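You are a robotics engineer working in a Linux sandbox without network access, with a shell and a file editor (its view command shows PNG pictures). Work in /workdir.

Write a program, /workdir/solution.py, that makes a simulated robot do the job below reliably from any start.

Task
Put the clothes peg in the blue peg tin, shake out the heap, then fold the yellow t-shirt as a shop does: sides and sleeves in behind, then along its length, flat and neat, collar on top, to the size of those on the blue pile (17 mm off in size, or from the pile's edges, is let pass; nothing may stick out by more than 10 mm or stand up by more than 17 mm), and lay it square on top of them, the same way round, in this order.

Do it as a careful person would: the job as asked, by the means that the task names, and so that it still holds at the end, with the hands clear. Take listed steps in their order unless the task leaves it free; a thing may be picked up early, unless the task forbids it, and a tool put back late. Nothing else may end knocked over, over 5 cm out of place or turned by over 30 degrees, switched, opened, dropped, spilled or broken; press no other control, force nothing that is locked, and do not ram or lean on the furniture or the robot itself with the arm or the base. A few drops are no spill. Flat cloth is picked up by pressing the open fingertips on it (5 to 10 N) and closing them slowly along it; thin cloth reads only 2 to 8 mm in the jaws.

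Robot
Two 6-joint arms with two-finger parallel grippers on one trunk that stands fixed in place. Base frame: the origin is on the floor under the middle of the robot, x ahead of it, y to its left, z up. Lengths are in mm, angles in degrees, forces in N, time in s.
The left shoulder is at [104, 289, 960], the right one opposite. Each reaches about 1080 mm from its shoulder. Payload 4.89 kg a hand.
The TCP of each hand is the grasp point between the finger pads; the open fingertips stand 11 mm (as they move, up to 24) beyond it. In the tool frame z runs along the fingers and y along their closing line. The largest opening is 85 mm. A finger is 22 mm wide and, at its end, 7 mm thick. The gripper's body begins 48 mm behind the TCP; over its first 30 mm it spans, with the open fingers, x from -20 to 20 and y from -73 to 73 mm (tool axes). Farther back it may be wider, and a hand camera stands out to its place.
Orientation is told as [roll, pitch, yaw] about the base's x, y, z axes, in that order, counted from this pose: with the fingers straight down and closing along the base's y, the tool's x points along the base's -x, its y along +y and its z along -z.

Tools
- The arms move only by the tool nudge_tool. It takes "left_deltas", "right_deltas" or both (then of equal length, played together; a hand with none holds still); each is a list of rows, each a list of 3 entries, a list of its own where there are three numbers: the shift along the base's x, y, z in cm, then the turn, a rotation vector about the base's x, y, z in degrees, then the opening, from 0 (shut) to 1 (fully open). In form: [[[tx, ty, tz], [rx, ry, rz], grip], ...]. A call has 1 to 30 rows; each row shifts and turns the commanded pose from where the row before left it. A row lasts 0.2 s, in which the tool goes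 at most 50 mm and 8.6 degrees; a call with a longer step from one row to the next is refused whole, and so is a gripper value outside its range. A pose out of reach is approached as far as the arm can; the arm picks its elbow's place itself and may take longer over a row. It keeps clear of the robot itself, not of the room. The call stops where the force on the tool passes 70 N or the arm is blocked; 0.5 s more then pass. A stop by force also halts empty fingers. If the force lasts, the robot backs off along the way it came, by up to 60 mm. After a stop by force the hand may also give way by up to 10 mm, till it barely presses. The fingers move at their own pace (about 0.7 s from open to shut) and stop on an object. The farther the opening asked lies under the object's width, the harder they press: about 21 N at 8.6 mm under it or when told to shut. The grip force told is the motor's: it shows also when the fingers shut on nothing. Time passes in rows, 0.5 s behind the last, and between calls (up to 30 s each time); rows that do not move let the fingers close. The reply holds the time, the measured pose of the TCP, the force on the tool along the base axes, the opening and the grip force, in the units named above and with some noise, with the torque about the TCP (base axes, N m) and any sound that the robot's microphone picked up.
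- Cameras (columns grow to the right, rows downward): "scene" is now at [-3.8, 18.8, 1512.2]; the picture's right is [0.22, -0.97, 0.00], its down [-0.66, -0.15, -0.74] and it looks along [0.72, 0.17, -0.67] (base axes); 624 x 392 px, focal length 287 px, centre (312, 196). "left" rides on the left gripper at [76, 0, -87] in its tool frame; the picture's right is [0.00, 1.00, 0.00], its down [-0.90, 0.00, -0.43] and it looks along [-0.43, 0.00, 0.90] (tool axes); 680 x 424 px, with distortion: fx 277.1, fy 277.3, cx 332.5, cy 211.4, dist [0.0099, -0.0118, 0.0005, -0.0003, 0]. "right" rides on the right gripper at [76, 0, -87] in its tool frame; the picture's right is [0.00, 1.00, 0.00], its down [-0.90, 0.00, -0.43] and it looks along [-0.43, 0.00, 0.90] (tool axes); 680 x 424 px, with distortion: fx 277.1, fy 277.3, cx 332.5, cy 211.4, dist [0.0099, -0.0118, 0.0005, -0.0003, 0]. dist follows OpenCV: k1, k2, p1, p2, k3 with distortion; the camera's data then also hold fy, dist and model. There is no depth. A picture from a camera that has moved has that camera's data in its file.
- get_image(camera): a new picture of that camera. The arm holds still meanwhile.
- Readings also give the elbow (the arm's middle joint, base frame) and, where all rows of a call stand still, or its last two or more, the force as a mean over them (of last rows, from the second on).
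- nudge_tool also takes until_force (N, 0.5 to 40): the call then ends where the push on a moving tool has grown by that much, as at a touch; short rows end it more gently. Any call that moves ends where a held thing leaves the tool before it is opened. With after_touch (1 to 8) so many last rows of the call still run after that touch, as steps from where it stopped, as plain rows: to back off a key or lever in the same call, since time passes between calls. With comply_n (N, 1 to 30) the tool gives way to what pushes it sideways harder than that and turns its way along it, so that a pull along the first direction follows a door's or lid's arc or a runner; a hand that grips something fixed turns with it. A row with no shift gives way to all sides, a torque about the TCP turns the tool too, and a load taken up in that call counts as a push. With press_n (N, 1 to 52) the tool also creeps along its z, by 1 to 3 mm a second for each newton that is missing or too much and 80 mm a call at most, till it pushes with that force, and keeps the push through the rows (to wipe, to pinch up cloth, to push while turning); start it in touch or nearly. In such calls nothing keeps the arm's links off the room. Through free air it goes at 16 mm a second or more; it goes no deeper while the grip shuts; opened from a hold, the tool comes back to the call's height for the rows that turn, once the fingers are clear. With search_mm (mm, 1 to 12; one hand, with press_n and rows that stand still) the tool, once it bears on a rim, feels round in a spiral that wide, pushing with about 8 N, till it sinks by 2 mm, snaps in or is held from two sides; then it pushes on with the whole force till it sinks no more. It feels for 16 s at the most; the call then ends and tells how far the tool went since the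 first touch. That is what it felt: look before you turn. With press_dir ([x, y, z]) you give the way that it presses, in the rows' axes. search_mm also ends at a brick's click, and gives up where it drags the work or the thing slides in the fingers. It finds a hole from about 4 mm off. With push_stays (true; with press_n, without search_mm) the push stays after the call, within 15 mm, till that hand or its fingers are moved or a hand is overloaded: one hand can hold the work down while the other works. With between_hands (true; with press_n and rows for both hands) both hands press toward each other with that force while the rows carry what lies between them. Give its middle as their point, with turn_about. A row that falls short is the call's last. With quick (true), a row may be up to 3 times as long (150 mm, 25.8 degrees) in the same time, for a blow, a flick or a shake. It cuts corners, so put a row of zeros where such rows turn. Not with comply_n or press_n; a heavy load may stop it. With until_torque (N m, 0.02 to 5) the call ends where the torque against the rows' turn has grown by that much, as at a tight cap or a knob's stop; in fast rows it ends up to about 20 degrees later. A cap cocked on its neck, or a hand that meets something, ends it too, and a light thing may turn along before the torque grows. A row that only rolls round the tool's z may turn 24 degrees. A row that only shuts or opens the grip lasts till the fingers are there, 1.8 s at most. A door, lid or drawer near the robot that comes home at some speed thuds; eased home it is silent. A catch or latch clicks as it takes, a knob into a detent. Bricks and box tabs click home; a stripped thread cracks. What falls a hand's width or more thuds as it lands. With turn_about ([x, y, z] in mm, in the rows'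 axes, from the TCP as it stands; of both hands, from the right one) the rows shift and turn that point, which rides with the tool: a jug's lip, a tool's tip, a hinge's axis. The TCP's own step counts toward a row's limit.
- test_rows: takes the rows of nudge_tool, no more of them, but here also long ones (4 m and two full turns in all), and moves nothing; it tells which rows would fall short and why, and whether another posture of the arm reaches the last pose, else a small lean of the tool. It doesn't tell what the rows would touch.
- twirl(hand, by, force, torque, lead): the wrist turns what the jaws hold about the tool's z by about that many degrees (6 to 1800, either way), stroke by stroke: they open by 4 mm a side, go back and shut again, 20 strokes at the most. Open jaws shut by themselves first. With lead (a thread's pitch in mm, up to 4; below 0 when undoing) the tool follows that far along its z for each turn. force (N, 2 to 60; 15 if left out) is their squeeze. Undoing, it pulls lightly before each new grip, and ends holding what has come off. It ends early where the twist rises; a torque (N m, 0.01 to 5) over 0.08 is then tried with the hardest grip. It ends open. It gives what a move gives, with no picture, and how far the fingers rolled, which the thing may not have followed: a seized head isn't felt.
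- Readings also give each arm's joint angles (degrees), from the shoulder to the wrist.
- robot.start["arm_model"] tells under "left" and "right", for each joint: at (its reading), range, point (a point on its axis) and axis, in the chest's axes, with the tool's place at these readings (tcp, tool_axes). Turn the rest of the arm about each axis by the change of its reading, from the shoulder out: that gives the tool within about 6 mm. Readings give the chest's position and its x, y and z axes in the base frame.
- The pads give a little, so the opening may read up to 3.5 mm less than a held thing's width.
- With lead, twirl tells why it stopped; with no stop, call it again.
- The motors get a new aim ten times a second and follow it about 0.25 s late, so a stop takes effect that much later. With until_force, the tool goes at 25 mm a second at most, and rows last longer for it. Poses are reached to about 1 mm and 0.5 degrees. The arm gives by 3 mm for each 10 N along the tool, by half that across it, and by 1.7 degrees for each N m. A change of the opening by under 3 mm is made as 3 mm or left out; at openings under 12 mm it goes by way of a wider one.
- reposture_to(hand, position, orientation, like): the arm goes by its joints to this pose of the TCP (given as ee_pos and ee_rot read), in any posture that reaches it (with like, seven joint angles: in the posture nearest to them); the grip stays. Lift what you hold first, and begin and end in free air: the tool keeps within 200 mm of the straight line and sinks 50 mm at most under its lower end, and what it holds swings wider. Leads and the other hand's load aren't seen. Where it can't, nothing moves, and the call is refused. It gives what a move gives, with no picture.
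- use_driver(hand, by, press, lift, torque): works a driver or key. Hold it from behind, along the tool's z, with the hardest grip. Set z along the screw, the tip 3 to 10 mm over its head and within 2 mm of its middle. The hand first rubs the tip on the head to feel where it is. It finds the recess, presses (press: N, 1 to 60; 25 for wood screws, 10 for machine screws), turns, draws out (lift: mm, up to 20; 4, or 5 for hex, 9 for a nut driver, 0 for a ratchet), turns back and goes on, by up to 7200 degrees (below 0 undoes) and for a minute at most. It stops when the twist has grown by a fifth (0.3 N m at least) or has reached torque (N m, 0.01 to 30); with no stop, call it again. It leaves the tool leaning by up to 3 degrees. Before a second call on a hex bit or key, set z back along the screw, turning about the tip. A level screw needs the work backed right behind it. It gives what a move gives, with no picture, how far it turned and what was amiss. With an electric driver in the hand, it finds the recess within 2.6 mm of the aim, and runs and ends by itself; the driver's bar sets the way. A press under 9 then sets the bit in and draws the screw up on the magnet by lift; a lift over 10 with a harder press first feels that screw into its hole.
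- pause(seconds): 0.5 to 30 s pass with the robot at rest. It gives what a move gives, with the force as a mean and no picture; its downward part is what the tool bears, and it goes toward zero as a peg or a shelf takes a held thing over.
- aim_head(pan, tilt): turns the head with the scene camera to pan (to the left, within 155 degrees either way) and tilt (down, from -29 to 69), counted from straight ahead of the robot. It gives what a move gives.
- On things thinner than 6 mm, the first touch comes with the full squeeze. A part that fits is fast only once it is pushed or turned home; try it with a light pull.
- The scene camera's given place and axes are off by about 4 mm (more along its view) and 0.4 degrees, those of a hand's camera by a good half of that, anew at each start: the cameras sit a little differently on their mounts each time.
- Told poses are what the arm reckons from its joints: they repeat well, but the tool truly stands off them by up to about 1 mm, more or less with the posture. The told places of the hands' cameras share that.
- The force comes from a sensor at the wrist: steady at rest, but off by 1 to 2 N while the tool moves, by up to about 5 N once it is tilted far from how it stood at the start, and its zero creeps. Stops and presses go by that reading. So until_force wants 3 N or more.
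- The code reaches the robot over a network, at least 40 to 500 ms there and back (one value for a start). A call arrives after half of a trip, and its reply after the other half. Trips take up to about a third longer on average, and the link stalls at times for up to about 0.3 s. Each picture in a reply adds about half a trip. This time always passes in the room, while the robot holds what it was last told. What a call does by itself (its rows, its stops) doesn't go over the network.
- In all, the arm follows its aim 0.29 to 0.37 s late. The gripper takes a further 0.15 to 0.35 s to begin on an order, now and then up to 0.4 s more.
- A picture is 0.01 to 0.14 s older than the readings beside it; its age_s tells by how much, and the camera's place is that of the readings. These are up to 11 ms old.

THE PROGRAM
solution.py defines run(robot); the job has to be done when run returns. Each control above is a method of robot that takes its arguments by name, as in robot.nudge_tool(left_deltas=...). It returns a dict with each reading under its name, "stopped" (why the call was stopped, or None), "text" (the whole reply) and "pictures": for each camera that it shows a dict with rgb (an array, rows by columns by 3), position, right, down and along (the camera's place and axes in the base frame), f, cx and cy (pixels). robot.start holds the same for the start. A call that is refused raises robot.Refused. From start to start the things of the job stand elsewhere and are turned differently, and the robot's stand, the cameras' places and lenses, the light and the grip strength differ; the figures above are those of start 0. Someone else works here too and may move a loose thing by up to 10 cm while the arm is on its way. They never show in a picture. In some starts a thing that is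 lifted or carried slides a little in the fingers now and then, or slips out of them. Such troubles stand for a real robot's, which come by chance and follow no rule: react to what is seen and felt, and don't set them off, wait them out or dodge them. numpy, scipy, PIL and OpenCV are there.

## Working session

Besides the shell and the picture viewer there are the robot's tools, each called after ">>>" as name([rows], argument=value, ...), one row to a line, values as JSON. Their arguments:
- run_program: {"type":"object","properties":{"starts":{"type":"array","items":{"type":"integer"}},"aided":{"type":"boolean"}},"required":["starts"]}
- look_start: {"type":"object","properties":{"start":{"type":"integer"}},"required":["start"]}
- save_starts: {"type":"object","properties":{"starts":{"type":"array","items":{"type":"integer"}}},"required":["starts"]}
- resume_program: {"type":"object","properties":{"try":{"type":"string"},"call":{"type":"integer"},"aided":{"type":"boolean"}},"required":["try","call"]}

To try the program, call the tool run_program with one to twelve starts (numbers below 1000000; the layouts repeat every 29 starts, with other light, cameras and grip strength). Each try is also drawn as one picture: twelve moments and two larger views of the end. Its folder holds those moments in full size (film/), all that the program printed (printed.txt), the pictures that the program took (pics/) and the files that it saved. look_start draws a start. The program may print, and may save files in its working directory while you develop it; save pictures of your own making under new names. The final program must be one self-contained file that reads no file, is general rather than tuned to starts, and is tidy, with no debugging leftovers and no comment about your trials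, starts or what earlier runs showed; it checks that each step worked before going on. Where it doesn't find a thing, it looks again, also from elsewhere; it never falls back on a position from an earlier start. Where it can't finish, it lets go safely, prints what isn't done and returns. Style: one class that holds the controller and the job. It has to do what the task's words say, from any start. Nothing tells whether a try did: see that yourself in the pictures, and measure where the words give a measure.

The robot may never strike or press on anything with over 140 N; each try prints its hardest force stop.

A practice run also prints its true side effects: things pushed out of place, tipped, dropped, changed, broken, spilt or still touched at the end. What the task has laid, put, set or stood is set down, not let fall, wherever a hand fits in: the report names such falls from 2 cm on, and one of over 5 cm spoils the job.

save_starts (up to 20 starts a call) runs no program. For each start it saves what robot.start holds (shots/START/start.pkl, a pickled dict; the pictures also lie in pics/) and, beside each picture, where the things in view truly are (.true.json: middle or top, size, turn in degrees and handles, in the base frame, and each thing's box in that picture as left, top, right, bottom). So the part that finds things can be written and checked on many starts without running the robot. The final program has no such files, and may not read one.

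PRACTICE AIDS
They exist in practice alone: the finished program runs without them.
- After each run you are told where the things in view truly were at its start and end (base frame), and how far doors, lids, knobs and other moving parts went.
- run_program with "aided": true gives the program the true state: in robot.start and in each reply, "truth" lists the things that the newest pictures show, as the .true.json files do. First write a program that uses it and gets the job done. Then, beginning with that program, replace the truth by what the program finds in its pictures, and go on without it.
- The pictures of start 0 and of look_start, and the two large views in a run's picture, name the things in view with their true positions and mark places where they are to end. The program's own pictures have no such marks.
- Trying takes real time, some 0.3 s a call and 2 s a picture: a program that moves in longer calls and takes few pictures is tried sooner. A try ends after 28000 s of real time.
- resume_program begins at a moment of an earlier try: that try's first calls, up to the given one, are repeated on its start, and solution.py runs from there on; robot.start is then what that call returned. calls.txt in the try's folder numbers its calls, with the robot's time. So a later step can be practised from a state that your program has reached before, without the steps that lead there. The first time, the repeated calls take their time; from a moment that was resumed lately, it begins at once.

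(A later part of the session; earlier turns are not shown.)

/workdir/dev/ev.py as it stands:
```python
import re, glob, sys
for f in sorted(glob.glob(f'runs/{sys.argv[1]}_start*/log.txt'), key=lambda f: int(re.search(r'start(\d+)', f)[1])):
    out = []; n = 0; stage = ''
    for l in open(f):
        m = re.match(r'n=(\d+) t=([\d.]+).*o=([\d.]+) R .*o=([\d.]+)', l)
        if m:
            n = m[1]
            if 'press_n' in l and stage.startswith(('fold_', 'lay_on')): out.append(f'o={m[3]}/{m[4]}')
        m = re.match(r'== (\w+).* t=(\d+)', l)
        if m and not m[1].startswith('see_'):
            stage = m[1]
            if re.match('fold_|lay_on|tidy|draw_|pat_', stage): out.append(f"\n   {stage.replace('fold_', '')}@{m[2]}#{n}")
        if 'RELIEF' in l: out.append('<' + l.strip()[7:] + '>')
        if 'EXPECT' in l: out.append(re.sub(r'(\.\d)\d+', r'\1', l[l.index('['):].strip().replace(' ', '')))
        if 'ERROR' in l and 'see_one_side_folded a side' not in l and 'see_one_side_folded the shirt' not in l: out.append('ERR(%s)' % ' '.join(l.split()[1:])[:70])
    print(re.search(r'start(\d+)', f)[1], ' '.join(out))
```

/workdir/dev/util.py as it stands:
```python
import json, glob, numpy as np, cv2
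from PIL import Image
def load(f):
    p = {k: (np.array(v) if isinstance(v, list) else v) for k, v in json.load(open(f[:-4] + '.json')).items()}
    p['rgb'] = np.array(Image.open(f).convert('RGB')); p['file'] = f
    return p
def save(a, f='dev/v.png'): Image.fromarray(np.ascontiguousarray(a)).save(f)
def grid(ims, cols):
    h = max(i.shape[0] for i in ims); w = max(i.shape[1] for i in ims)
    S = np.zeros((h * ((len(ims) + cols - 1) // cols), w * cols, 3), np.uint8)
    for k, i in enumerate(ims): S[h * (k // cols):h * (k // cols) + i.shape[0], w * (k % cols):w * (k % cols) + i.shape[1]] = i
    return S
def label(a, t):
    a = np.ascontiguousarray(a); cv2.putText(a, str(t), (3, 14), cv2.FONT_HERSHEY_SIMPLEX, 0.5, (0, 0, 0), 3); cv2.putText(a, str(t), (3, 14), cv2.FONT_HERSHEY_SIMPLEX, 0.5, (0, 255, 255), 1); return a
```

```bash
cd /workdir && sed -n 830,1241p dev/src.py
```

```text
        seed = low[np.argmin(np.linalg.norm(low - np.median(low, 0), axis=1))]
        near = voxels[np.linalg.norm(voxels[:, :2] - seed[:2], axis=1) < 35]
        bottom = np.sort(near[:, 2])[:3].max()
        return np.array([*near[near[:, 2] < bottom + 26, :2].mean(0), max(bottom, self.table + 160)])

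    def bite_lowest(self, hand):
        """Take the lowest end of the shirt that the other hand holds up; tells whether it is held."""
        ahead = tool_axes(self.pose[hand])[0, :, 2]
        self.move({hand: [dict(at=self.lowest_point(hand) + 10 * UP - 95 * ahead)]})
        bite = self.lowest_point(hand) + 18 * UP + 23 * ahead
        self.move({hand: [dict(at=bite - 70 * ahead), dict(at=bite), dict(grip=0.)]}, step=35.)
        if self.opening(hand) < 0.8:
            self.move({hand: [dict(by=-90 * ahead, grip=1.), self.waiting(hand)]})
            return False
        self.holding.add(hand)
        return True

    def shake_out(self, cloth):
        """Lift the heap by an end, take the end that hangs lowest, shake the shirt between them and lay it down."""
        place, across = self.loose_end(cloth)
        holder = 'left' if place[1] > 60 else 'right'
        self.move({OTHER[holder]: [self.waiting(OTHER[holder])]})
        self.pinch(self.choose_pinch({holder: self.on_floor(place, 2)}, across, strictness=0.2))
        self.move({holder: [dict(by=130 * UP), dict(at=self.HANG, **self.sideways(holder))]})
        for turn in range(5):
            taker = OTHER[holder]
            self.flick([holder], [(0, 0, 90), (0, 0, -90)] * 2 + [(0, 0, 0)] * 3)
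            if not self.bite_lowest(taker):
                continue
            if self.held_line()[2] > 385 - 15 * turn:
                break
            self.move({holder: [dict(grip=1.)]})
            rest = self.waiting(holder)
            self.move({holder: [dict(at=(*rest['at'][:2], self.HANG[2])), rest], taker: [dict(by=150 * UP), dict(at=self.HANG)]})
            holder = taker
        else:
            raise RuntimeError('no two far ends of the shirt were caught')
        middle, _, distance = self.held_line()
        centre_y = max(115., self.pile[1] + 395)
        ways = {hand: [] for hand in HANDS}
        for share in (1 / 3, 2 / 3, 1.):
            centre = middle + share * ((850, centre_y, self.table + 345) - middle)
            arm = distance / 2 * np.array([0, *heading(90 * (1 - share) * SIDE[holder])])
            for hand in HANDS:
                ways[hand].append(dict(at=centre + SIDE[hand] * arm, **self.sideways(hand, 80 - 35 * share)))
        self.move(ways)
        distance = self.pull_taut(6) - 20
        self.flick(HANDS, [(0, -10, 0)] + [(70, 0, 0), (-70, 0, 0), (-70, 0, 0), (70, 0, 0)] * 2 + [(0, 0, 0)] * 3
                   + [(0, -50, 100), (0, 0, 0), (0, 50, -140), (0, -50, 140), (0, 0, 0), (0, 50, -140), (0, 0, 40), (0, 0, 0)])
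        self.lay_down(np.array([650., centre_y]), 180., 90., distance, 300., 10.)

    def lay_by_shoulders(self, cloth, frame, face_up):
        """Lay the shirt out from a hold at its shoulders, which frees the hem."""
        insides = to_table(frame, [(125, 72), (-125, 72)])
        places = [inside + (max(edge_along(cloth, inside, heading(frame[2]), 50), 20) - 22) * heading(frame[2]) for inside in insides]
        self.lay_out(places, frame[2], 360., 0.3, not face_up and abs(wrap(frame[2] + 90)) < 30)

    def lay_by_hem(self, cloth, corners, face_up):
        """Lay the shirt out from a hold at its hem, which frees the collar."""
        along = angle_of(corners[1] - corners[0])
        self.lay_out([within_corner(cloth, corner) for corner in corners], along + 90, 390., 0.15, face_up and abs(along) < 30)

    def flat_frame(self, cloth, motif, corners):
        """The frame of the shirt if it lies spread along the table's edge, face up; else None."""
        if corners is None or area_of(motif) < 1100:
            return None
        middle = GRID[largest(motif)].mean(0)
        angle = angle_of(middle - corners.mean(0))
        guess = np.array([*to_table(np.array([*middle, angle]), -PRINT), angle])
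        frame, score = refine_frame(signed_distance(cloth), guess, SHOULDER_WEIGHTS)
        body = np.array([*frame[:2], angle_of(frame[:2] - corners.mean(0))])
        flat = (score > 0.62 and abs(wrap(body[2] - frame[2])) < 7 and (np.abs(to_shirt(frame, middle) - PRINT) < 16).all()
                and (np.abs(np.abs(to_shirt(body, corners)) - HEM) < (17, 24)).all())
        return frame if flat and abs(wrap(frame[2] + 90)) < 25 else None

    def spread(self):
        """Get the shirt to lie flat and face up along the table's edge; gives its frame and its hem's corners."""
        self.robot.aim_head(pan=5, tilt=28)
        tried = self.tried
        for _ in range(40):
            if self.reading['time_s'] > GIVE_UP_TIME:
                break
            try:
                places = dict(left=(695, 310, 370), right=(660, 30, 370)) if tried else dict(left=(830, 250, 300), right=(790, -130, 300))
                cloth, motif = self.look(4., **places)
                on_pile = np.mean(self.floor(GRID[cloth], 20.) > self.table) > 0.5
                if on_pile:
                    cloth, motif = self.look(PILE_HEIGHT + 12, right=self.over_pile())
                face_up = area_of(motif) > 900
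                corners, misfit = find_hem(cloth)
                frame = self.flat_frame(cloth, motif, corners)
                if frame is not None and misfit < 6.5:
                    return frame, corners
                frame, score = find_frame(cloth, COLLAR_WEIGHTS)
                choices = ['hem'] * (misfit < 6.5) + ['shoulders'] * (score > 0.595) + ['hem'] * (misfit < 13)
                if on_pile or not tried or tried[-1] == 'fold':
                    choices = []
                end_for_end = face_up and misfit < 6.5 and abs(angle_of(corners[1] - corners[0])) < 30
                in_a_row = 3 if end_for_end else 2 if len(set(choices)) == 1 else 1
                step = next((step for step in choices if tried[-in_a_row:] != [step] * in_a_row), 'ends')
                tried.append(step)
                if step == 'hem':
                    self.lay_by_hem(cloth, corners, face_up)
                elif step == 'shoulders':
                    self.lay_by_shoulders(cloth, frame, face_up)
                else:
                    self.shake_out(cloth)
            except RuntimeError:
                self.let_go()
        raise RuntimeError('the shirt did not come to lie flat')

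    # ------------------------------------------------------------------ checking the folds

    def expect(self, flaw, *measures):
        """Measures come with their least and greatest values. A flaw starts the folding over, or is noted when time is short."""
        if any(not low <= value <= high for values, low, high in measures for value in np.atleast_1d(values)):
            if self.reading['time_s'] < FUSSY_TIME:
                raise RuntimeError(flaw)
            self.flaws.append(flaw)

    def see_strip(self, sides):
        """The map of the face-down shirt, and its frame from its hem and from those of its sides that are folded."""
        cloth, motif = self.look(6., left=(780, 220, 330), right=(680, 0, 330))
        frame = np.array([self.edge - OVERHANG, GRID[cloth][:, 1].min() + 100, 180.])
        stations = np.arange(90., 381., 15.)
        frame = centred(frame, stations, np.mean([side_edge(cloth, frame, side, stations) - side * FOLD for side in sides], 0))
        hem = end_edge(cloth, frame, 1, range(-70, 71, 20))
        frame = np.array([*to_table(frame, (0, np.median(hem) - HEM[1])), frame[2]])
        if area_of(motif) > 300 or abs(wrap(frame[2] - 180)) > 15 or not 30 < self.edge - frame[0] < 90:
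            raise RuntimeError('the shirt does not lie face down across the table')
        self.expect('a side is not folded straight', (np.ptp(hem), 0, 28),
                    *((side * side_edge(cloth, frame, side, np.arange(75., 406., 15.)) - FOLD, -16, 13) for side in sides))
        return cloth, frame

    def see_one_side_folded(self):
        cloth, frame = self.see_strip([1])
        self.expect('the open side does not lie flat', (-side_edge(cloth, frame, -1, np.arange(260., 406., 15.)), 127, 180),
                    (-to_shirt(frame, GRID[cloth])[:, 0].min(), 205, 285))
        return cloth, frame

    def see_both_sides_folded(self):
        return self.see_strip([1, -1])

    def see_packet(self, angle, height, leeway, **places):
        """The map of the folded shirt whose collar points about this way, its frame level with its collar, and its length."""
        cloth, motif = self.look(height, **places)
        frame = np.array([*(GRID[cloth].mean(0) + 115 * heading(angle)), angle])
        stations = np.arange(55., 196., 14.)
        for _ in range(2):
            frame = centred(frame, stations, np.mean([side_edge(cloth, frame, side, stations) for side in (1, -1)], 0))
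        uv = to_shirt(frame, GRID[cloth])
        top = np.percentile(uv[:, 1], 0.05) - 7      # the collar's tips lie lower than the map, and show short
        bottom = end_edge(cloth, frame, 1, range(-70, 71, 20))
        sides = np.array([side * side_edge(cloth, frame, side, stations) for side in (1, -1)])
        width = np.median(sides.sum(0))
        length = np.median(bottom) - top
        if area_of(motif) < 700 or not 150 < width < 230 or not 185 < length < 270:
            raise RuntimeError('the shirt is not folded with its front on top')
        self.expect('the folded shirt is off in size', (np.abs([width - WIDTH, length - LENGTH]), 0, 15 + leeway / 2))
        self.expect('the folded shirt is not neat', ([np.abs(uv[:, 0]).max() - width / 2, uv[:, 1].max() - np.median(bottom)], -11, 11 + leeway),
                    ([width / 2 - sides.min(), np.ptp(bottom)], 0, 17 + leeway),
                    (abs(to_shirt(frame, GRID[motif].mean(0))[0] - PRINT[0]), 0, 25 + leeway))
        return cloth, np.array([*to_table(frame, (0, top)), frame[2]]), length

    def see_packet_and_pile(self):
        self.hover({'left': (720, 190, 250)})
        self.find_pile()
        return self.see_packet(0., 14., 10., left=(720, 190, 250), right=(700, -50, 250))

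    # ------------------------------------------------------------------ folding

    def snap(self):
        pass

    def fold_first_side(self, frame, corners):
        """Lift the shirt by its near fold line and lay it face down, collar to the robot, so that this side falls on its back."""
        self.tried.append('fold')
        far, near = corners
        along = unit(far - near)
        places = {'left': near + (HEM[0] - FOLD - 13) * along + 20 * heading(frame[2]), 'right': to_table(frame, (-FOLD - 13, 50))}
        self.pinch(self.grasp_for(places, angle_of(along), 0., 1.), 0.52, 2.9)
        distance = self.hang(335.)
        end = np.array([self.edge + 41 - OVERHANG + distance / 2, -45.])
        profile = ((360, 355), (360, 337), (312, 304), (155, 165), (22, 34), (0, 14))
        self.carry([((*(end + (0, back)), self.table + up), 0., distance, 0.) for back, up in profile], 32.)
        self.move({hand: [dict(grip=0.25), dict(by=(0, -10, 20)), dict(by=(0, -10, 30))] for hand in HANDS})

    def fold_second_side(self, cloth, frame):
        """Take the cuff and the hem's corner of the side that still lies open, and turn it onto the back."""
        uv = to_shirt(frame, GRID[cloth]) * (-1, 1)
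        tip = uv[np.argmax(uv @ (1, -0.1))]
        corner = uv[np.argmax(uv @ (1, 1) * (uv[:, 1] > 330))]
        held = {'left': corner + (-14, -15), 'right': tip + (-26, 20)}
        self.pinch(self.choose_pinch({hand: self.on_floor(to_table(frame, held[hand] * (-1, 1)), 1) for hand in HANDS}, frame[2] + 90, strictness=0.5))
        ways = {hand: [] for hand in HANDS}
        for hand, angles, least in (('left', (10, 30, 70, 115, 155, 180), 15.), ('right', (25, 55, 90, 125, 155, 180), 24.)):
            line = FOLD + 4
            radius, v = held[hand] - (line, 0)
            for out, rise in map(heading, angles):
                place = to_table(frame, (-line - (radius - 16 * (out <= 0)) * out, v))
                ways[hand].append(dict(at=(*place, self.table + max(0.8 * radius * rise, least))))
        ways['right'][0]['lean'] = (-26., -14.)      # to pass under the left forearm
        self.move(ways, step=24.)
        self.move({hand: [dict(grip=0.25), dict(by=(0, -12, 4)), dict(by=(0, -14, 8)), dict(by=(0, -10, 30))] for hand in HANDS})

    def fold_length(self, cloth, frame):
        """Grip the shoulders where they overhang the table, draw the strip nearer, and turn the collar over onto the hem."""
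        ahead, angle = -heading(frame[2]), wrap(frame[2] - 90)
        depth = (self.edge - 8 - 75 * abs(ahead[1]) - frame[0]) / ahead[0]
        sides = [side_edge(cloth, frame, side, [depth + 28, depth + 43]).mean() for side in (1, -1)]
        middle, distance = to_table(frame, (np.mean(sides), depth)), sides[0] - sides[1] - 36

        def ways(*path):
            return {hand: [dict(at=(*(middle + SIDE[hand] * distance / 2 * heading(angle) + out * ahead), self.table + up), grip=grip,
                                yaw=angle - 90 - 90 * SIDE[hand], lean=-72 * ahead) for out, up, grip in path] for hand in HANDS}

        self.travel({hand: way[0] for hand, way in ways((-55, 115, 1.)).items()}, after=[dict(by=-132 * UP)])
        self.move(ways((10, -17, 1.), (25, -7, 1.), (25, 46, 1.)), step=16.)
        self.snap()
        self.move(ways((19, 39, 0.75), (12, 30, 0.5), (7, 21, 0.25), *[(4, 13, 0.)] * 4))      # the lower finger stays where it is
        if any(self.opening(hand) < 0.8 for hand in HANDS):
            self.move(ways(*[(4, 13, 1.)] * 5, (-55, -17, 1.)), step=16.)
            raise RuntimeError('the fingers caught no cloth')
        self.holding |= set(HANDS)
        self.snap()
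        radius = LENGTH - 5 - depth
        fold = min(330 - radius, radius - 4)
        nearest = fold - radius - 21
        path = [(nearest / 2, 36, 58), (nearest, 60, 40), (fold - 0.62 * radius, 0.72 * radius, 38), (fold, 0.9 * radius, 25),
                (fold + 0.5 * radius, 0.68 * radius, 10), (fold + radius - 28, 60, -5), (fold + radius, 26, -10)]
        self.carry([((*(middle + out * ahead - self.VEER * max(out - fold, 0) * heading(angle)), self.table + up), angle, distance, -lean * ahead)
                    for out, up, lean in path], 26.)
        self.move({hand: [dict(grip=0.3), dict(by=(*(20 * ahead), 10)), dict(by=(*(45 * ahead), 8)), dict(by=30 * UP)] for hand in HANDS}, step=16.)

    # ------------------------------------------------------------------ onto the pile

    def sweep_in(self, cloth, frame, depth):
        """Pin the packet this far within its sides with the inner fingers, and sweep the sides up against them with the outer ones."""
        rims = {hand: to_table(frame, (side_edge(cloth, frame, SIDE[hand], [self.HOLD])[0], self.HOLD)) for hand in HANDS}

        def way(hand, gap, up):
            outward = SIDE[hand] * heading(frame[2] + 90)
            splay = min(290 / (gap + 7), 16.)      # keeps the outer fingertip on the table while the inner one stands on the layers
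            return dict(at=(*(rims[hand] + (max(gap, 6) / 2 - depth) * outward), self.table + up), yaw=frame[2], lean=splay * outward, grip=gap / SPAN)

        widest = depth + 9
        self.travel({hand: way(hand, widest, 65) for hand in HANDS}, after=[dict(by=-45 * UP), dict(by=-17 * UP)])
        gaps = [widest] * 3 + list(np.linspace(widest, 15, 6)[1:]) + [0] * 4
        self.move({hand: [way(hand, gap, 3) for gap in gaps] for hand in HANDS}, press_n=8., press_dir=[0., 0., -1.])

    def release_sides(self, hands, angle):
        """Open the fingers and draw them outward, which lays the swept-up sides flat again."""
        outward = np.append(heading(angle + 90), 0)
        self.move({hand: [dict(grip=0.3), dict(by=17 * SIDE[hand] * outward + 4 * UP), dict(by=16 * SIDE[hand] * outward + 12 * UP), dict(by=40 * UP)]
                   for hand in hands}, step=14.)

    def lift_packet(self, length):
        """Lift the packet by its sides until it hangs."""
        if any(self.opening(hand) < 0.8 for hand in HANDS):
            raise RuntimeError('the fingers caught no cloth')
        self.holding |= set(HANDS)
        middle, angle, distance = self.held_line()
        hanging, back = length - self.HOLD, heading(angle + 90)
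        self.carry([(middle + (*(out * back), up), angle, distance, lean * back)
                    for out, up, lean in ((8, 30, 10), (0.7 * hanging, hanging, 20), (hanging, hanging + 70, 25))], 24., splay=self.SPLAY)
        self.snap()

    def lay_packet(self, goal, top, length):
        """Lay the hanging packet with its middle at a goal.

        Where the left arm does not reach that far, the packet is laid short and the right hand draws it home.
        """
        ahead, angle, distance, hanging = heading(goal[2]), goal[2] + 90, self.held_line()[2], length - self.HOLD
        profile = ((hanging + 6, hanging + 25, 30), (hanging + 6, hanging + 2, 30), (0.5 * hanging, 0.55 * hanging, 35),
                   (12, 52, 36), (-2, 30, 34), (0, 17, 28))
        for short in np.arange(0., 141., 10.)[:, None] * heading(goal[2] - 55):
            end = goal[:2] + (length / 2 - self.HOLD) * ahead - short
            stations = [((*(end - out * ahead), top + up), angle, distance, -lean * ahead) for out, up, lean in profile]
            try:
                poses, grips = self.plan(self.carry_ways(stations, self.SPLAY), 22.)
            except RuntimeError:
                continue
            if np.linalg.norm(poses['left'][:, 4:], axis=1).max() < 58:
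                break
        else:
            raise RuntimeError('the pile is out of reach')
        self.send(poses, grips)
        self.snap()
        if short.any():
            self.release_sides(['left'], goal[2])
            self.move({'right': [dict(by=(*short, 0))]}, step=8.)
            self.snap()
        self.release_sides(['right'] if short.any() else HANDS, goal[2])

    def lay_on_pile(self, cloth, frame, length):
        """Carry the packet over, after a new and deeper sweep where the jaws tell that its lower half is not in them."""
        self.sweep_in(cloth, frame, 37.)
        for depth in (42., 45.):
            if all(self.opening(hand) > self.BOTH_HALVES for hand in HANDS):
                break
            self.release_sides(HANDS, frame[2])
            cloth, frame, length = self.see_packet_and_pile()
            self.sweep_in(cloth, frame, depth)
        self.lift_packet(length)
        self.lay_packet(self.pile, self.table + PILE_HEIGHT, length)

    def draw_square(self, cloth, frame, length, goal):
        """Draw the packet toward its goal, by the place on its rim that brings it nearest."""
        holds = [((side_edge(cloth, frame, side, [v])[0] - 12 * side, v), 90 * side) for side in (1, -1) for v in (70, 115, 160, length - 22)]
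        holds += [((u, length - 14), 180) for u in (-45, 0, 45)]
        hold, outward = min(holds, key=lambda entry: left_by_drag(frame, goal, length, entry[0]))
        self.pinch(self.choose_pinch({'right': self.on_floor(to_table(frame, hold), 3)}, frame[2] + outward), 0.45)
        pull = to_table(goal, hold) - to_table(frame, hold) - 5 * heading(frame[2] + outward)      # the pinch itself draws outward
        self.move({'right': [dict(by=8 * UP), dict(by=(*pull, 0), yaw=self.pose['right'][3] + wrap(goal[2] - frame[2]))]}, step=8.)
        self.move({'right': [dict(grip=0.4), dict(by=15 * UP), dict(by=40 * UP)]})

    def see_top(self):
        """Places on the packet, in the pile's frame, and how far they rise above the level of its top."""
        patch = np.stack(np.meshgrid(np.arange(-115., 116., 1.25), np.arange(-130., 131., 1.25), indexing='ij'), -1)
        for back, height in ((35, 230), (50, 170)):
            pictures = [self.pictures_from({'right': (self.pile[0] - back, self.pile[1] + shift, PILE_HEIGHT + height)})[0] for shift in (-55, 55)]
            surface, sure = relief(pictures, to_table(self.pile, patch), self.table + PILE_HEIGHT + np.arange(-14., 70., 1.5))
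            self.trace_relief(surface, sure, pictures)
            if sure.mean() > 0.2:
                return patch[sure], surface[sure] - np.median(surface[sure])
        self.flaws.append('the top of the folded shirt could not be made out')
        return np.zeros((1, 2)), np.zeros(1)

    def pat_down(self, places, rises):
        """Press the shut fingertips on the highest places."""
        pats = []
        while rises.max() > 5 and len(pats) < 6:
            peak = places[np.argmax(rises)]
            spot = np.clip(peak, (-78, -90), (78, 90))      # not so near its rim that the pile tips
            rises = rises * (np.linalg.norm(places - spot, axis=1) > 32) * (np.linalg.norm(places - peak, axis=1) > 20)
            pats.append(dict(at=(*to_table(self.pile, spot), self.table + PILE_HEIGHT + 55), yaw=self.pile[2], lean=0, grip=0.))
        self.move({'right': pats[:1]})
        self.move({'right': [way for pat in pats for way in (pat, {}, dict(by=-48 * UP), {}, {}, pat)]}, step=25.)

    def tidy_up(self):
        """Square the packet on the pile and pat it flat, until a look shows both."""
        self.hover({'left': (695, 310, 370)})
        blue = self.tints(self.pictures_from({'right': self.over_pile()})[0], self.table + PILE_HEIGHT)[0]
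        self.expect('the pile has moved', (area_of(blue & (np.abs(self.beyond_pile(GRID) - 70) < 50)), 0, 600))
        for tries_left in range(7, -1, -1):
            cloth, frame, length = self.see_packet(self.pile[2], PILE_HEIGHT + 12, 0., right=self.over_pile())
            goal = np.array([*to_table(self.pile, (0, -length / 2)), self.pile[2]])
            corners = [(u, v) for u in (-WIDTH / 2, WIDTH / 2) for v in (0, length)]
            miss = np.abs(to_shirt(goal, to_table(frame, corners)) - corners).max()
            if miss > 9 + 2 * (tries_left < 6) and tries_left > 1:
                self.draw_square(cloth, frame, length, goal)
                continue
            places, rises = self.see_top()
            if rises.max() < 14.5 - tries_left / 2 or not tries_left:
                break
            self.pat_down(places, rises)
        self.expect('the shirt does not lie square on the pile', (miss, 0, 13))
        self.expect('the folded shirt stands up somewhere', (rises.max(), 0, 16))

    def trace_relief(self, *a):
        pass

    # ------------------------------------------------------------------ the job

    def attempt(self, see, act):
        """Act on what a look shows; after a miss or a slip, let go and look again."""
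        for tries_left in (2, 1, 0):
            seen = see()
            try:
                return act(*seen)
            except RuntimeError:
                if not tries_left:
                    raise
                self.let_go()

    def fold_onto_pile(self):
        """Shake out and fold the shirt, from the start again while a step leaves it untidy."""
        for rounds_left in range(7, -1, -1):
            self.flaws = []
            try:
                self.attempt(self.spread, self.fold_first_side)
                self.attempt(self.see_one_side_folded, self.fold_second_side)
                self.attempt(self.see_both_sides_folded, self.fold_length)
                self.attempt(self.see_packet_and_pile, self.lay_on_pile)
                return self.tidy_up()
            except RuntimeError:
                if not rounds_left or self.reading['time_s'] > GIVE_UP_TIME:
                    raise
                self.let_go()

    def run(self):
        undone = ['the peg in its tin', 'the shirt shaken out, folded and laid on the pile']
        try:
            self.stow_peg()
            undone.pop(0)
            self.find_pile()
            self.find_edge()
            self.fold_onto_pile()
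            undone.pop(0)
        except (RuntimeError, self.robot.Refused) as trouble:
            print('Stopped: %s. Not done: %s.' % (trouble, '; '.join(undone)))
        try:
            self.let_go()
            self.hover({'left': (620, 330, 330), 'right': (620, -200, 330)})
        except (RuntimeError, self.robot.Refused) as trouble:
            print('The hands are not drawn back: %s.' % trouble)
        if not undone:
            print('Not done well: %s.' % '; '.join(sorted(set(self.flaws))) if self.flaws else 'Done.')


def run(robot):
    ShirtFolder(robot).run()
```

```bash
cd /workdir && python dev/ev.py 038 2>&1 | sed -n 60,100p; cat dev/stg.py | head -40; python dev/stg.py 038 'fold_second_side' 1.0 8 520 1020 -200 160 && python -c "
from PIL import Image; print(Image.open('dev/v.png').size)"
```

```text
   length@297#110 [(2.5,3.2)] [(0.7,3.1),(1.7,3.5),3.6] 
   lay_on_pile@330#121 
   tidy_up@351#128 [0.0] [(4.0,7.0)] [(3.0,3.3),(2.5,7.5),2.6] <med 25 rise 16 sure 0.55> 
   pat_down@363#136 [(2.0,7.2)] [(0.6,1.5),(2.5,4.5),0.9] <med 22 rise 9 sure 0.57> [5.1] [9.0]
79 
   first_side@270#111 o=6.5/3.6 [9.5,(-3.5,2.0)] [(135.5,143.5),231.6] 
   second_side@306#125 o=6.0/4.4 [3.0,(-11.0,-0.5),(-5.0,7.5)] 
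   length@326#132 [(2.5,10.0)] [(1.2,9.2),(7.2,10.5),16.8] 
   lay_on_pile@359#143 
   tidy_up@382#151 [0.0] [(7.2,9.0)] [(5.0,10.5),(3.5,10.5),16.8] <med 22 rise 15 sure 0.52> 
   pat_down@395#159 [(4.6,8.5)] [(1.9,10.4),(2.2,10.0),14.2] <med 18 rise 10 sure 0.55> [6.5] [10.5]
82 ERR(lay_by_hem the cloth is out of reach) ERR(lay_by_hem the cloth is out of reach) 
   first_side@411#182 o=6.9/3.7 [5.0,(-2.5,1.5)] [(161.0,163.5),244.3] 
   second_side@447#195 o=4.4/3.2 [7.5,(-6.0,0.0),(-6.5,5.0)] 
   length@466#202
85 
   first_side@147#63 o=4.1/4.1 [4.5,(-2.5,1.5)] [(158.0,163.0),244.4] 
   second_side@181#76 o=4.4/2.7 [10.5,(-4.0,1.0),(-6.0,0.5)] 
   length@196#83 [(1.4,3.5)] [(1.5,1.6),(2.7,7.0),15.9] 
   lay_on_pile@229#94 
   tidy_up@251#102 [0.0] [(6.2,6.5)] [(3.4,4.2),(5.2,9.5),9.6] <med 22 rise 15 sure 0.53> 
   pat_down@261#110 [(0.3,5.0)] [(2.6,4.1),(2.0,9.0),9.2] <med 19 rise 12 sure 0.56> 
   pat_down@285#120 [(1.3,4.5)] [(1.6,4.2),(2.2,6.0),8.3] <med 18 rise 10 sure 0.57> [4.4] [10.5]
import sys,re; sys.path.insert(0,'/workdir')
exec(open('dev/util.py').read())
# python dev/stg.py RUN stage-regex scale cols x0 x1 y0 y1
run, pat, sc, cols = sys.argv[1], sys.argv[2], float(sys.argv[3]), int(sys.argv[4]); x0, x1, y0, y1 = map(int, sys.argv[5:9])
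rows=[]
for f in sorted(glob.glob(f'runs/{run}_start*/look_*.npz'), key=lambda f: (int(re.search(r'start(\d+)', f)[1]), f)):
    z=np.load(f)
    if not re.search(pat, str(z['stage'])): continue
    im=z['im'].astype(np.float32); im=np.clip(im*min(2.2,200/np.median(im[z['cloth']][:,0])),0,255).astype(np.uint8)
    im=cv2.resize(im[(x0-500)//2:(x1-500)//2,(y0+640)//2:(y1+640)//2][::-1,::-1],None,fx=sc,fy=sc,interpolation=cv2.INTER_CUBIC if sc > 1 else cv2.INTER_AREA)
    rows.append(label(im, re.search(r'start(\d+)', f)[1] + ' ' + f[-7:-4]))
save(grid(rows,cols))
(1440, 500)
```

View /workdir/dev/v.png

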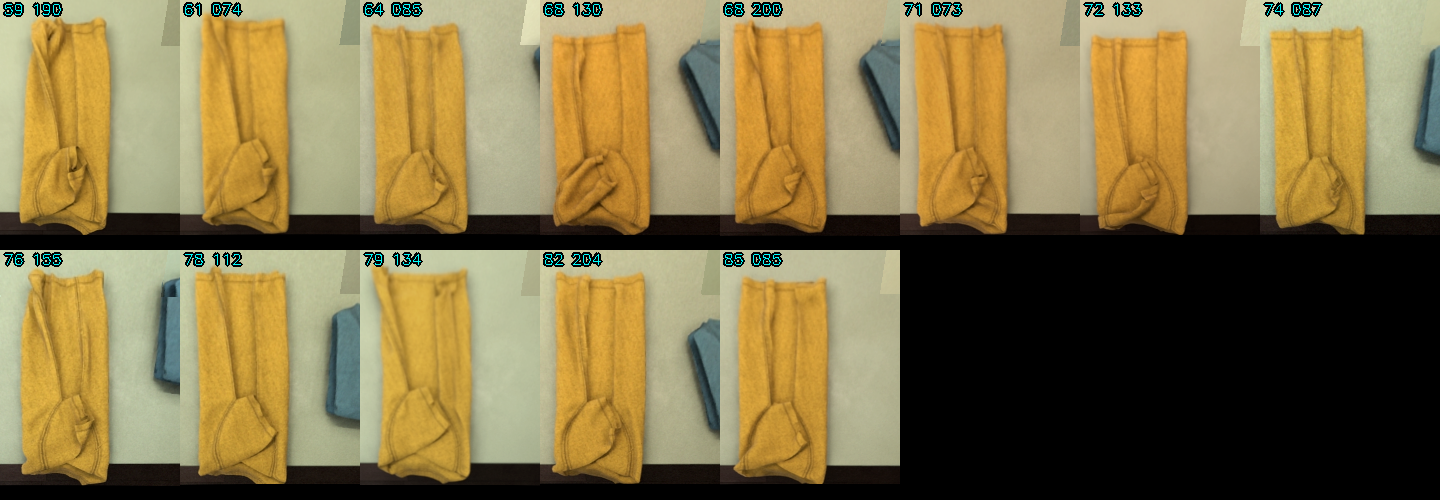

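```bash
cd /workdir && python dev/stg.py 038 'fold_first_side' 1.0 6 520 1040 -150 330 && python -c "
from PIL import Image; print(Image.open('dev/v.png').size)"
```

```text
(1440, 780)
```

View /workdir/dev/v.png

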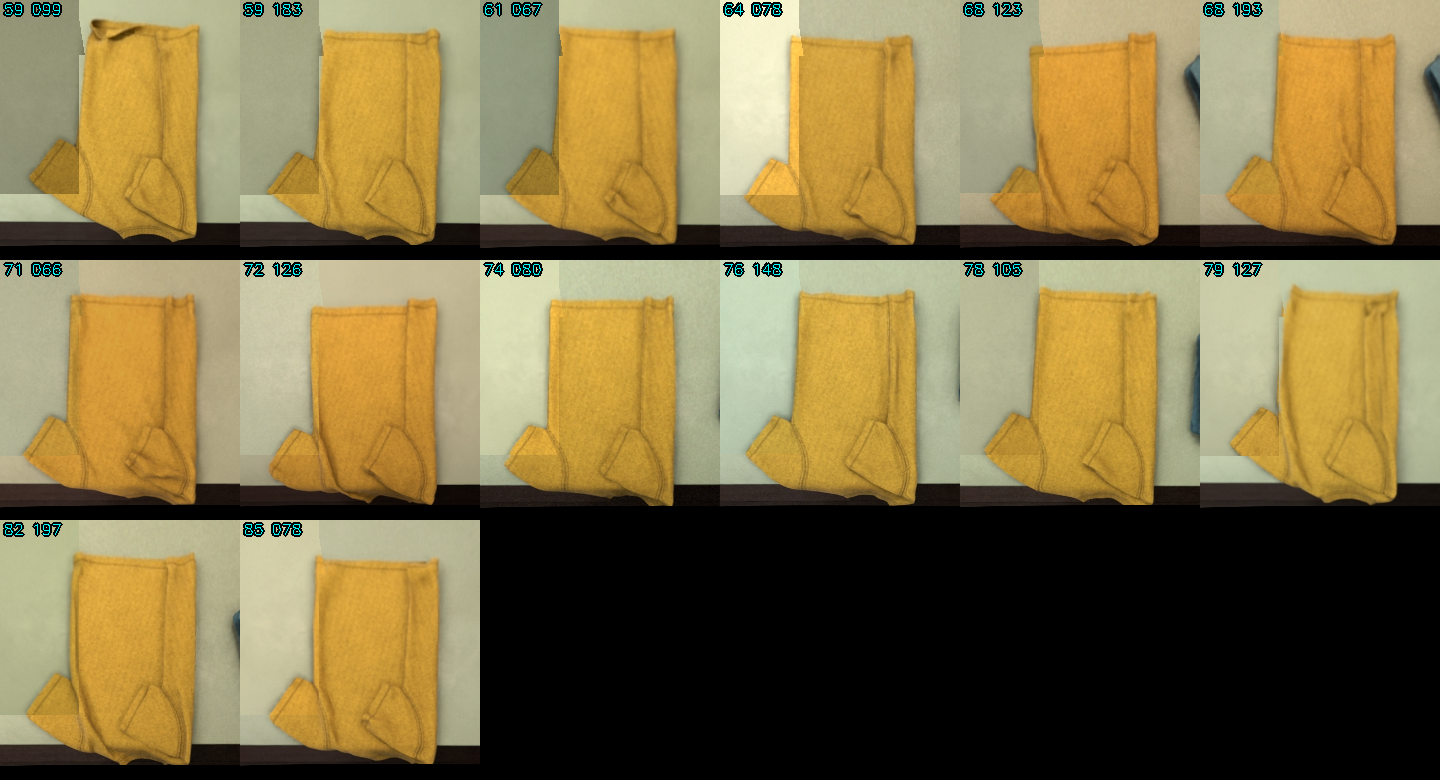

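```bash
cd /workdir && python dev/t37.py 038 2>&1 | tail -20; python -c "
from PIL import Image; print(Image.open('dev/v.png').size)"; python dev/t31.py 038 2>&1 | tail -20
```

```text
038_start64 116 tidy w 182 l -3 5 r -2 5 bottom 4 hem [[34, -97], [-38, -83]] top 35.0 0.27
038_start64 122 draw w 176 l -2 5 r -2 7 bottom 6 hem [[33, -95], [-40, -75]] top 35.0 0.26
038_start64 128 draw w 178 l -2 4 r -1 4 bottom 4 hem [[41, -93], [-33, -81]] top 33.0 0.26
038_start71 95 tidy w 185 l -4 4 r -4 3 bottom 4 hem [[31, -79], [-37, -57]] top 40.0 0.28
038_start71 101 draw w 185 l -1 2 r -4 2 bottom 2 hem [[40, -72], [-29, -57]] top 36.0 0.27
038_start72 157 tidy w 194 l -5 3 r -2 3 bottom 8 hem [[60, -72], [-47, -80]] top 55.0 0.28
038_start72 167 pat_ w 196 l -5 2 r -3 3 bottom 6 hem [[60, -72], [-47, -80]] top 46.0 0.29
038_start72 176 pat_ w 196 l -6 3 r -2 1 bottom 4 hem [[61, -70], [-46, -80]] top 35.0 0.3
038_start72 186 pat_ w 196 l -6 3 r -2 1 bottom 6 hem [[63, -70], [-43, -80]] top 32.0 0.3
038_start72 192 draw w 200 l -10 5 r -5 5 bottom 6 hem [[59, -72], [-57, -74]] top 34.0 0.3
038_start74 108 tidy w 184 l -3 4 r -3 2 bottom 8 hem [[37, -68], [-43, -58]] top 37.0 0.29
038_start74 114 draw w 184 l -4 5 r -8 4 bottom 12 hem [[44, -63], [-40, -59]] top 37.0 0.28
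038_start74 124 pat_ w 185 l -2 4 r -6 4 bottom 10 hem [[45, -64], [-40, -59]] top 32.0 0.29
038_start78 133 tidy w 184 l -2 3 r -2 5 bottom 8 hem [[41, -83], [-30, -60]] top 42.0 0.28
038_start78 143 pat_ w 187 l -2 2 r -2 1 bottom 4 hem [[40, -83], [-30, -60]] top 30.0 0.29
038_start79 156 tidy w 181 l -5 5 r -2 2 bottom 10 hem [[88, -84], [-9, -64]] top 42.0 0.27
038_start79 166 pat_ w 181 l -2 7 r -2 4 bottom 10 hem [[90, -81], [-9, -64]] top 33.0 0.28
038_start85 107 tidy w 182 l -5 5 r -6 5 bottom 10 hem [[39, -78], [-40, -74]] top 41.0 0.27
038_start85 117 pat_ w 184 l -2 4 r -2 3 bottom 9 hem [[39, -78], [-40, -74]] top 32.0 0.28
038_start85 127 pat_ w 184 l -3 2 r -2 2 bottom 6 hem [[39, -78], [-40, -74]] top 30.0 0.28
(1440, 780)
71 frame [535.4, 33.0, 181.5] o ['4.4', '3.6'] hem [[963, 89], [953, 16]] -> [[920, 72], [909, 5]] dy -14 [([568.0, 40.0, 705.0], [950.0, 44.0, 749.0])] ['#', [969.1, 39.1, 2.7], 231.52] {} t=190
       [881.4, 121.6, 766.9] [-0.9, 0.3, 3.9] 46.4 [890.9, -46.8, 767.1] [-0.1, 0.3, 4.4] 46.0
       [882.3, 107.0, 768.7] [-0.9, 2.2, 7.1] 6.8 [891.3, -32.2, 769.4] [0.5, -2.4, 7.6] 6.4
72 frame [516.0, 31.5, 181.1] o ['6.5', '3.6'] hem [[940, 88], [952, 1]] -> [[913, 93], [923, 1]] dy 2 [([569.0, 44.0, 688.0], [941.0, 58.0, 762.0])] ['#', [960.3, 42.5, 2.1], 223.77] {} t=342
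       [873.6, 125.9, 767.3] [-1.9, -0.1, 6.0] 46.8 [880.5, -44.9, 766.8] [-1.2, 0.2, 4.0] 46.3
       [874.9, 112.4, 770.3] [-1.1, 2.4, 8.7] 6.7 [881.2, -28.4, 769.1] [0.3, 2.2, 10.2] 7.2
74 frame [526.9, 37.9, 180.9] o ['5.9', '3.9'] hem [[953, 86], [952, 13]] -> [[917, 80], [912, -1]] dy -10 [([571.0, 36.0, 696.0], [957.0, 37.0, 765.0])] ['#', [974.7, 45.7, 2.7], 232.15] {} t=245
       [889.3, 125.6, 766.5] [-0.9, 0.6, 4.8] 46.5 [895.4, -42.0, 767.6] [-0.4, -0.2, 3.4] 46.5
       [890.2, 111.1, 769.9] [0.5, 2.3, 9.4] 6.7 [896.3, -26.7, 769.2] [-0.4, -2.0, 7.5] 7.6
       [691.2, 309.3, 1131.5] [0.0, -0.9, 0.7] 85.1 [808.7, -355.8, 872.5] [0.8, -0.7, -0.6] 25.5
78 frame [544.6, 29.1, 180.8] o ['3.1', '3.7'] hem [[976, 87], [956, 8]] -> [[908, 68], [891, -3]] dy -15 [([570.0, 39.0, 713.0], [942.0, 36.0, 742.0])] ['#', [951.6, 30.9, 2.0], 232.26] {} t=330
       [866.5, 110.3, 766.9] [-0.8, 0.5, 5.6] 46.2 [872.7, -55.7, 767.7] [-0.4, -0.6, 4.9] 46.2
       [867.0, 96.1, 769.5] [-0.1, 3.2, 7.8] 6.8 [872.8, -40.1, 770.7] [-1.3, -2.5, 8.1] 7.1
       [692.2, 308.6, 1131.2] [0.7, 0.6, -0.5] 85.3 [800.5, -329.0, 873.7] [-1.2, -1.3, 1.0] 25.8
79 frame [539.6, 27.6, 180.6] o ['3.6', '3.6'] hem [[974, 137], [952, 15]] -> [[931, 109], [904, 15]] dy -14 [([564.0, 46.0, 721.0], [951.0, 38.0, 742.0])] ['#', [957.0, 31.5, 1.5], 219.0] {} t=359
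       [871.8, 103.1, 767.6] [-0.4, 0.8, 3.7] 46.3 [876.1, -55.4, 767.0] [-0.9, -0.8, 6.6] 46.8
       [873.5, 88.8, 768.9] [-0.1, 2.4, 6.9] 10.9 [876.3, -40.7, 770.3] [0.6, -2.5, 6.9] 6.5
85 frame [528.5, 32.3, 180.2] o ['4.8', '3.7'] hem [[950, 67], [949, -2]] -> [[919, 65], [914, -5]] dy -2 [([568.0, 42.0, 701.0], [953.0, 36.0, 759.0])] ['#', [966.6, 28.3, -0.7], 227.6] {} t=229
       [884.5, 110.1, 767.3] [-1.1, 0.2, 5.1] 46.2 [883.0, -52.0, 767.0] [-1.2, -0.7, 5.7] 46.9
       [885.1, 95.6, 769.7] [-0.2, 1.8, 7.5] 7.1 [883.6, -37.2, 769.9] [-0.6, -3.1, 7.8] 6.8
```

```bash
cd /workdir && python dev/pk.py 038 'find_pile|tidy_up|draw_square|pat_down' 1.3 7 2>&1 | tail -3; python -c "
from PIL import Image; print(Image.open('dev/v.png').size)"
```

```text
(1365, 1040)
```

View /workdir/dev/v.png

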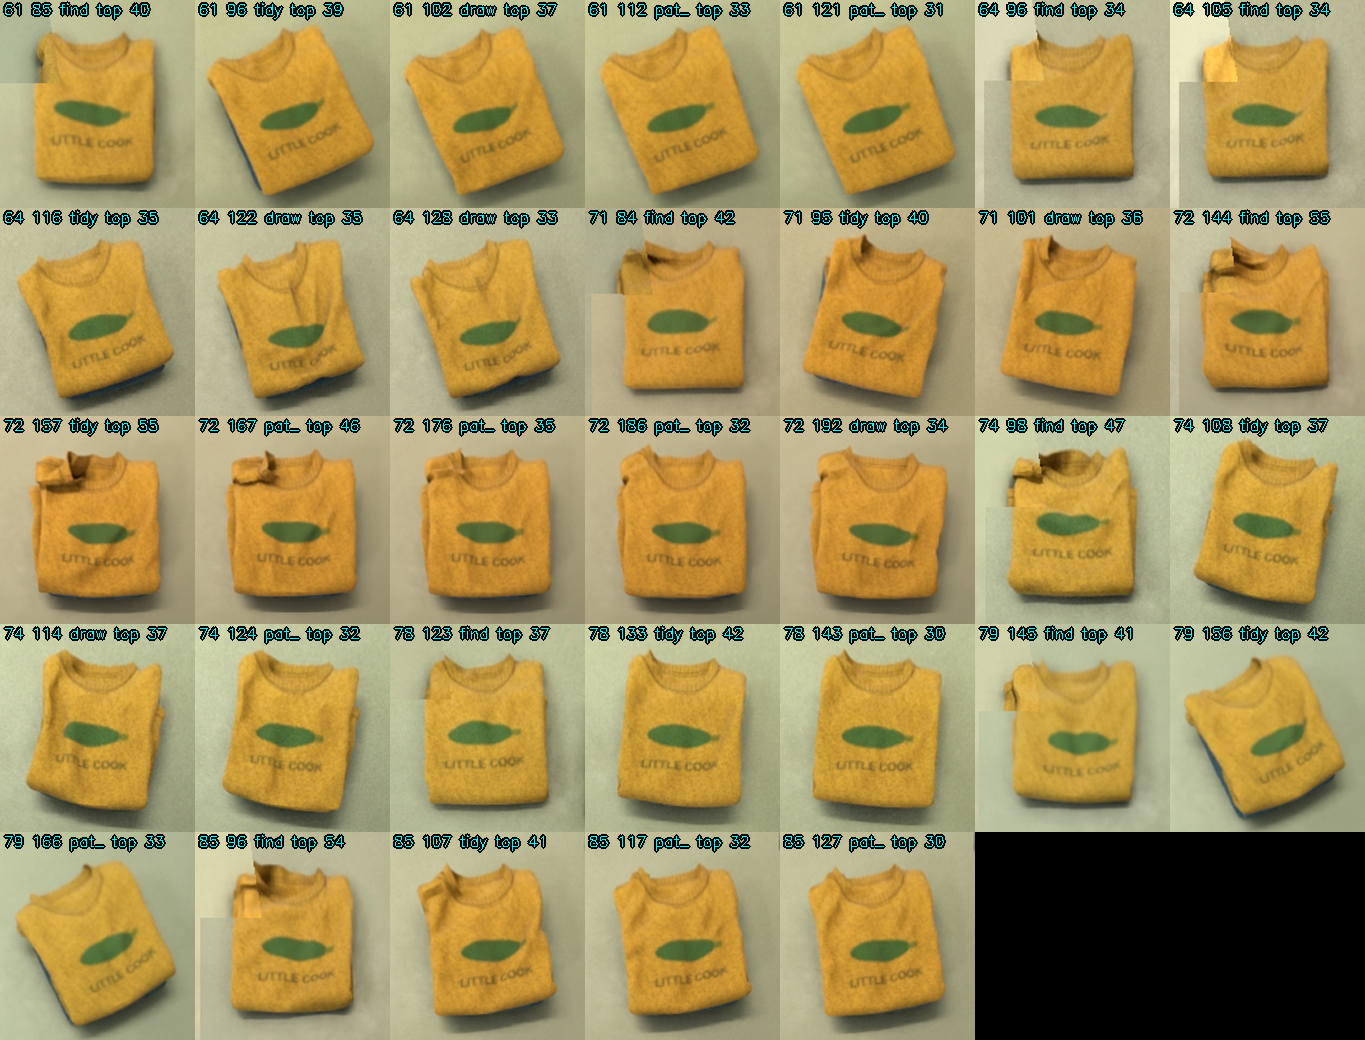

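```bash
cd /workdir && python dev/looks.py 038 68,72,76,82 1 0.62 8 2>&1 | tail -3; python -c "
from PIL import Image; print(Image.open('dev/v.png').size)"; cat dev/looks.py | head -30
```

```text
(1688, 1080)
import sys,re; sys.path.insert(0,'/workdir')
exec(open('dev/util.py').read())
run=sys.argv[1]; starts=sys.argv[2].split(','); first=int(sys.argv[3]) if len(sys.argv)>3 else 1; sc=float(sys.argv[4]) if len(sys.argv)>4 else .8; cols=int(sys.argv[5]) if len(sys.argv)>5 else 7
rows=[]
for s in starts:
    last=None
    for f in sorted(glob.glob(f'runs/{run}_start{s}/look_*.npz'))[first:]:
        z=np.load(f); im=z['im'].astype(np.float32); im=np.clip(im*min(2.2,200/np.median(im[z['cloth']][:,0])),0,255).astype(np.uint8); im[~z['cloth']]//=2
        same=last is not None and (last^z['cloth']).sum()<150; last=z['cloth']
        if same: continue
        im=cv2.resize(im[20:310,240:580][::-1,::-1],None,fx=sc,fy=sc,interpolation=cv2.INTER_AREA)
        rows.append(label(im,f"{s} {f[-7:-4]} {str(z['stage']).replace('lay_by_','').replace('fold_','')[:8]}"))
save(grid(rows,cols))
```

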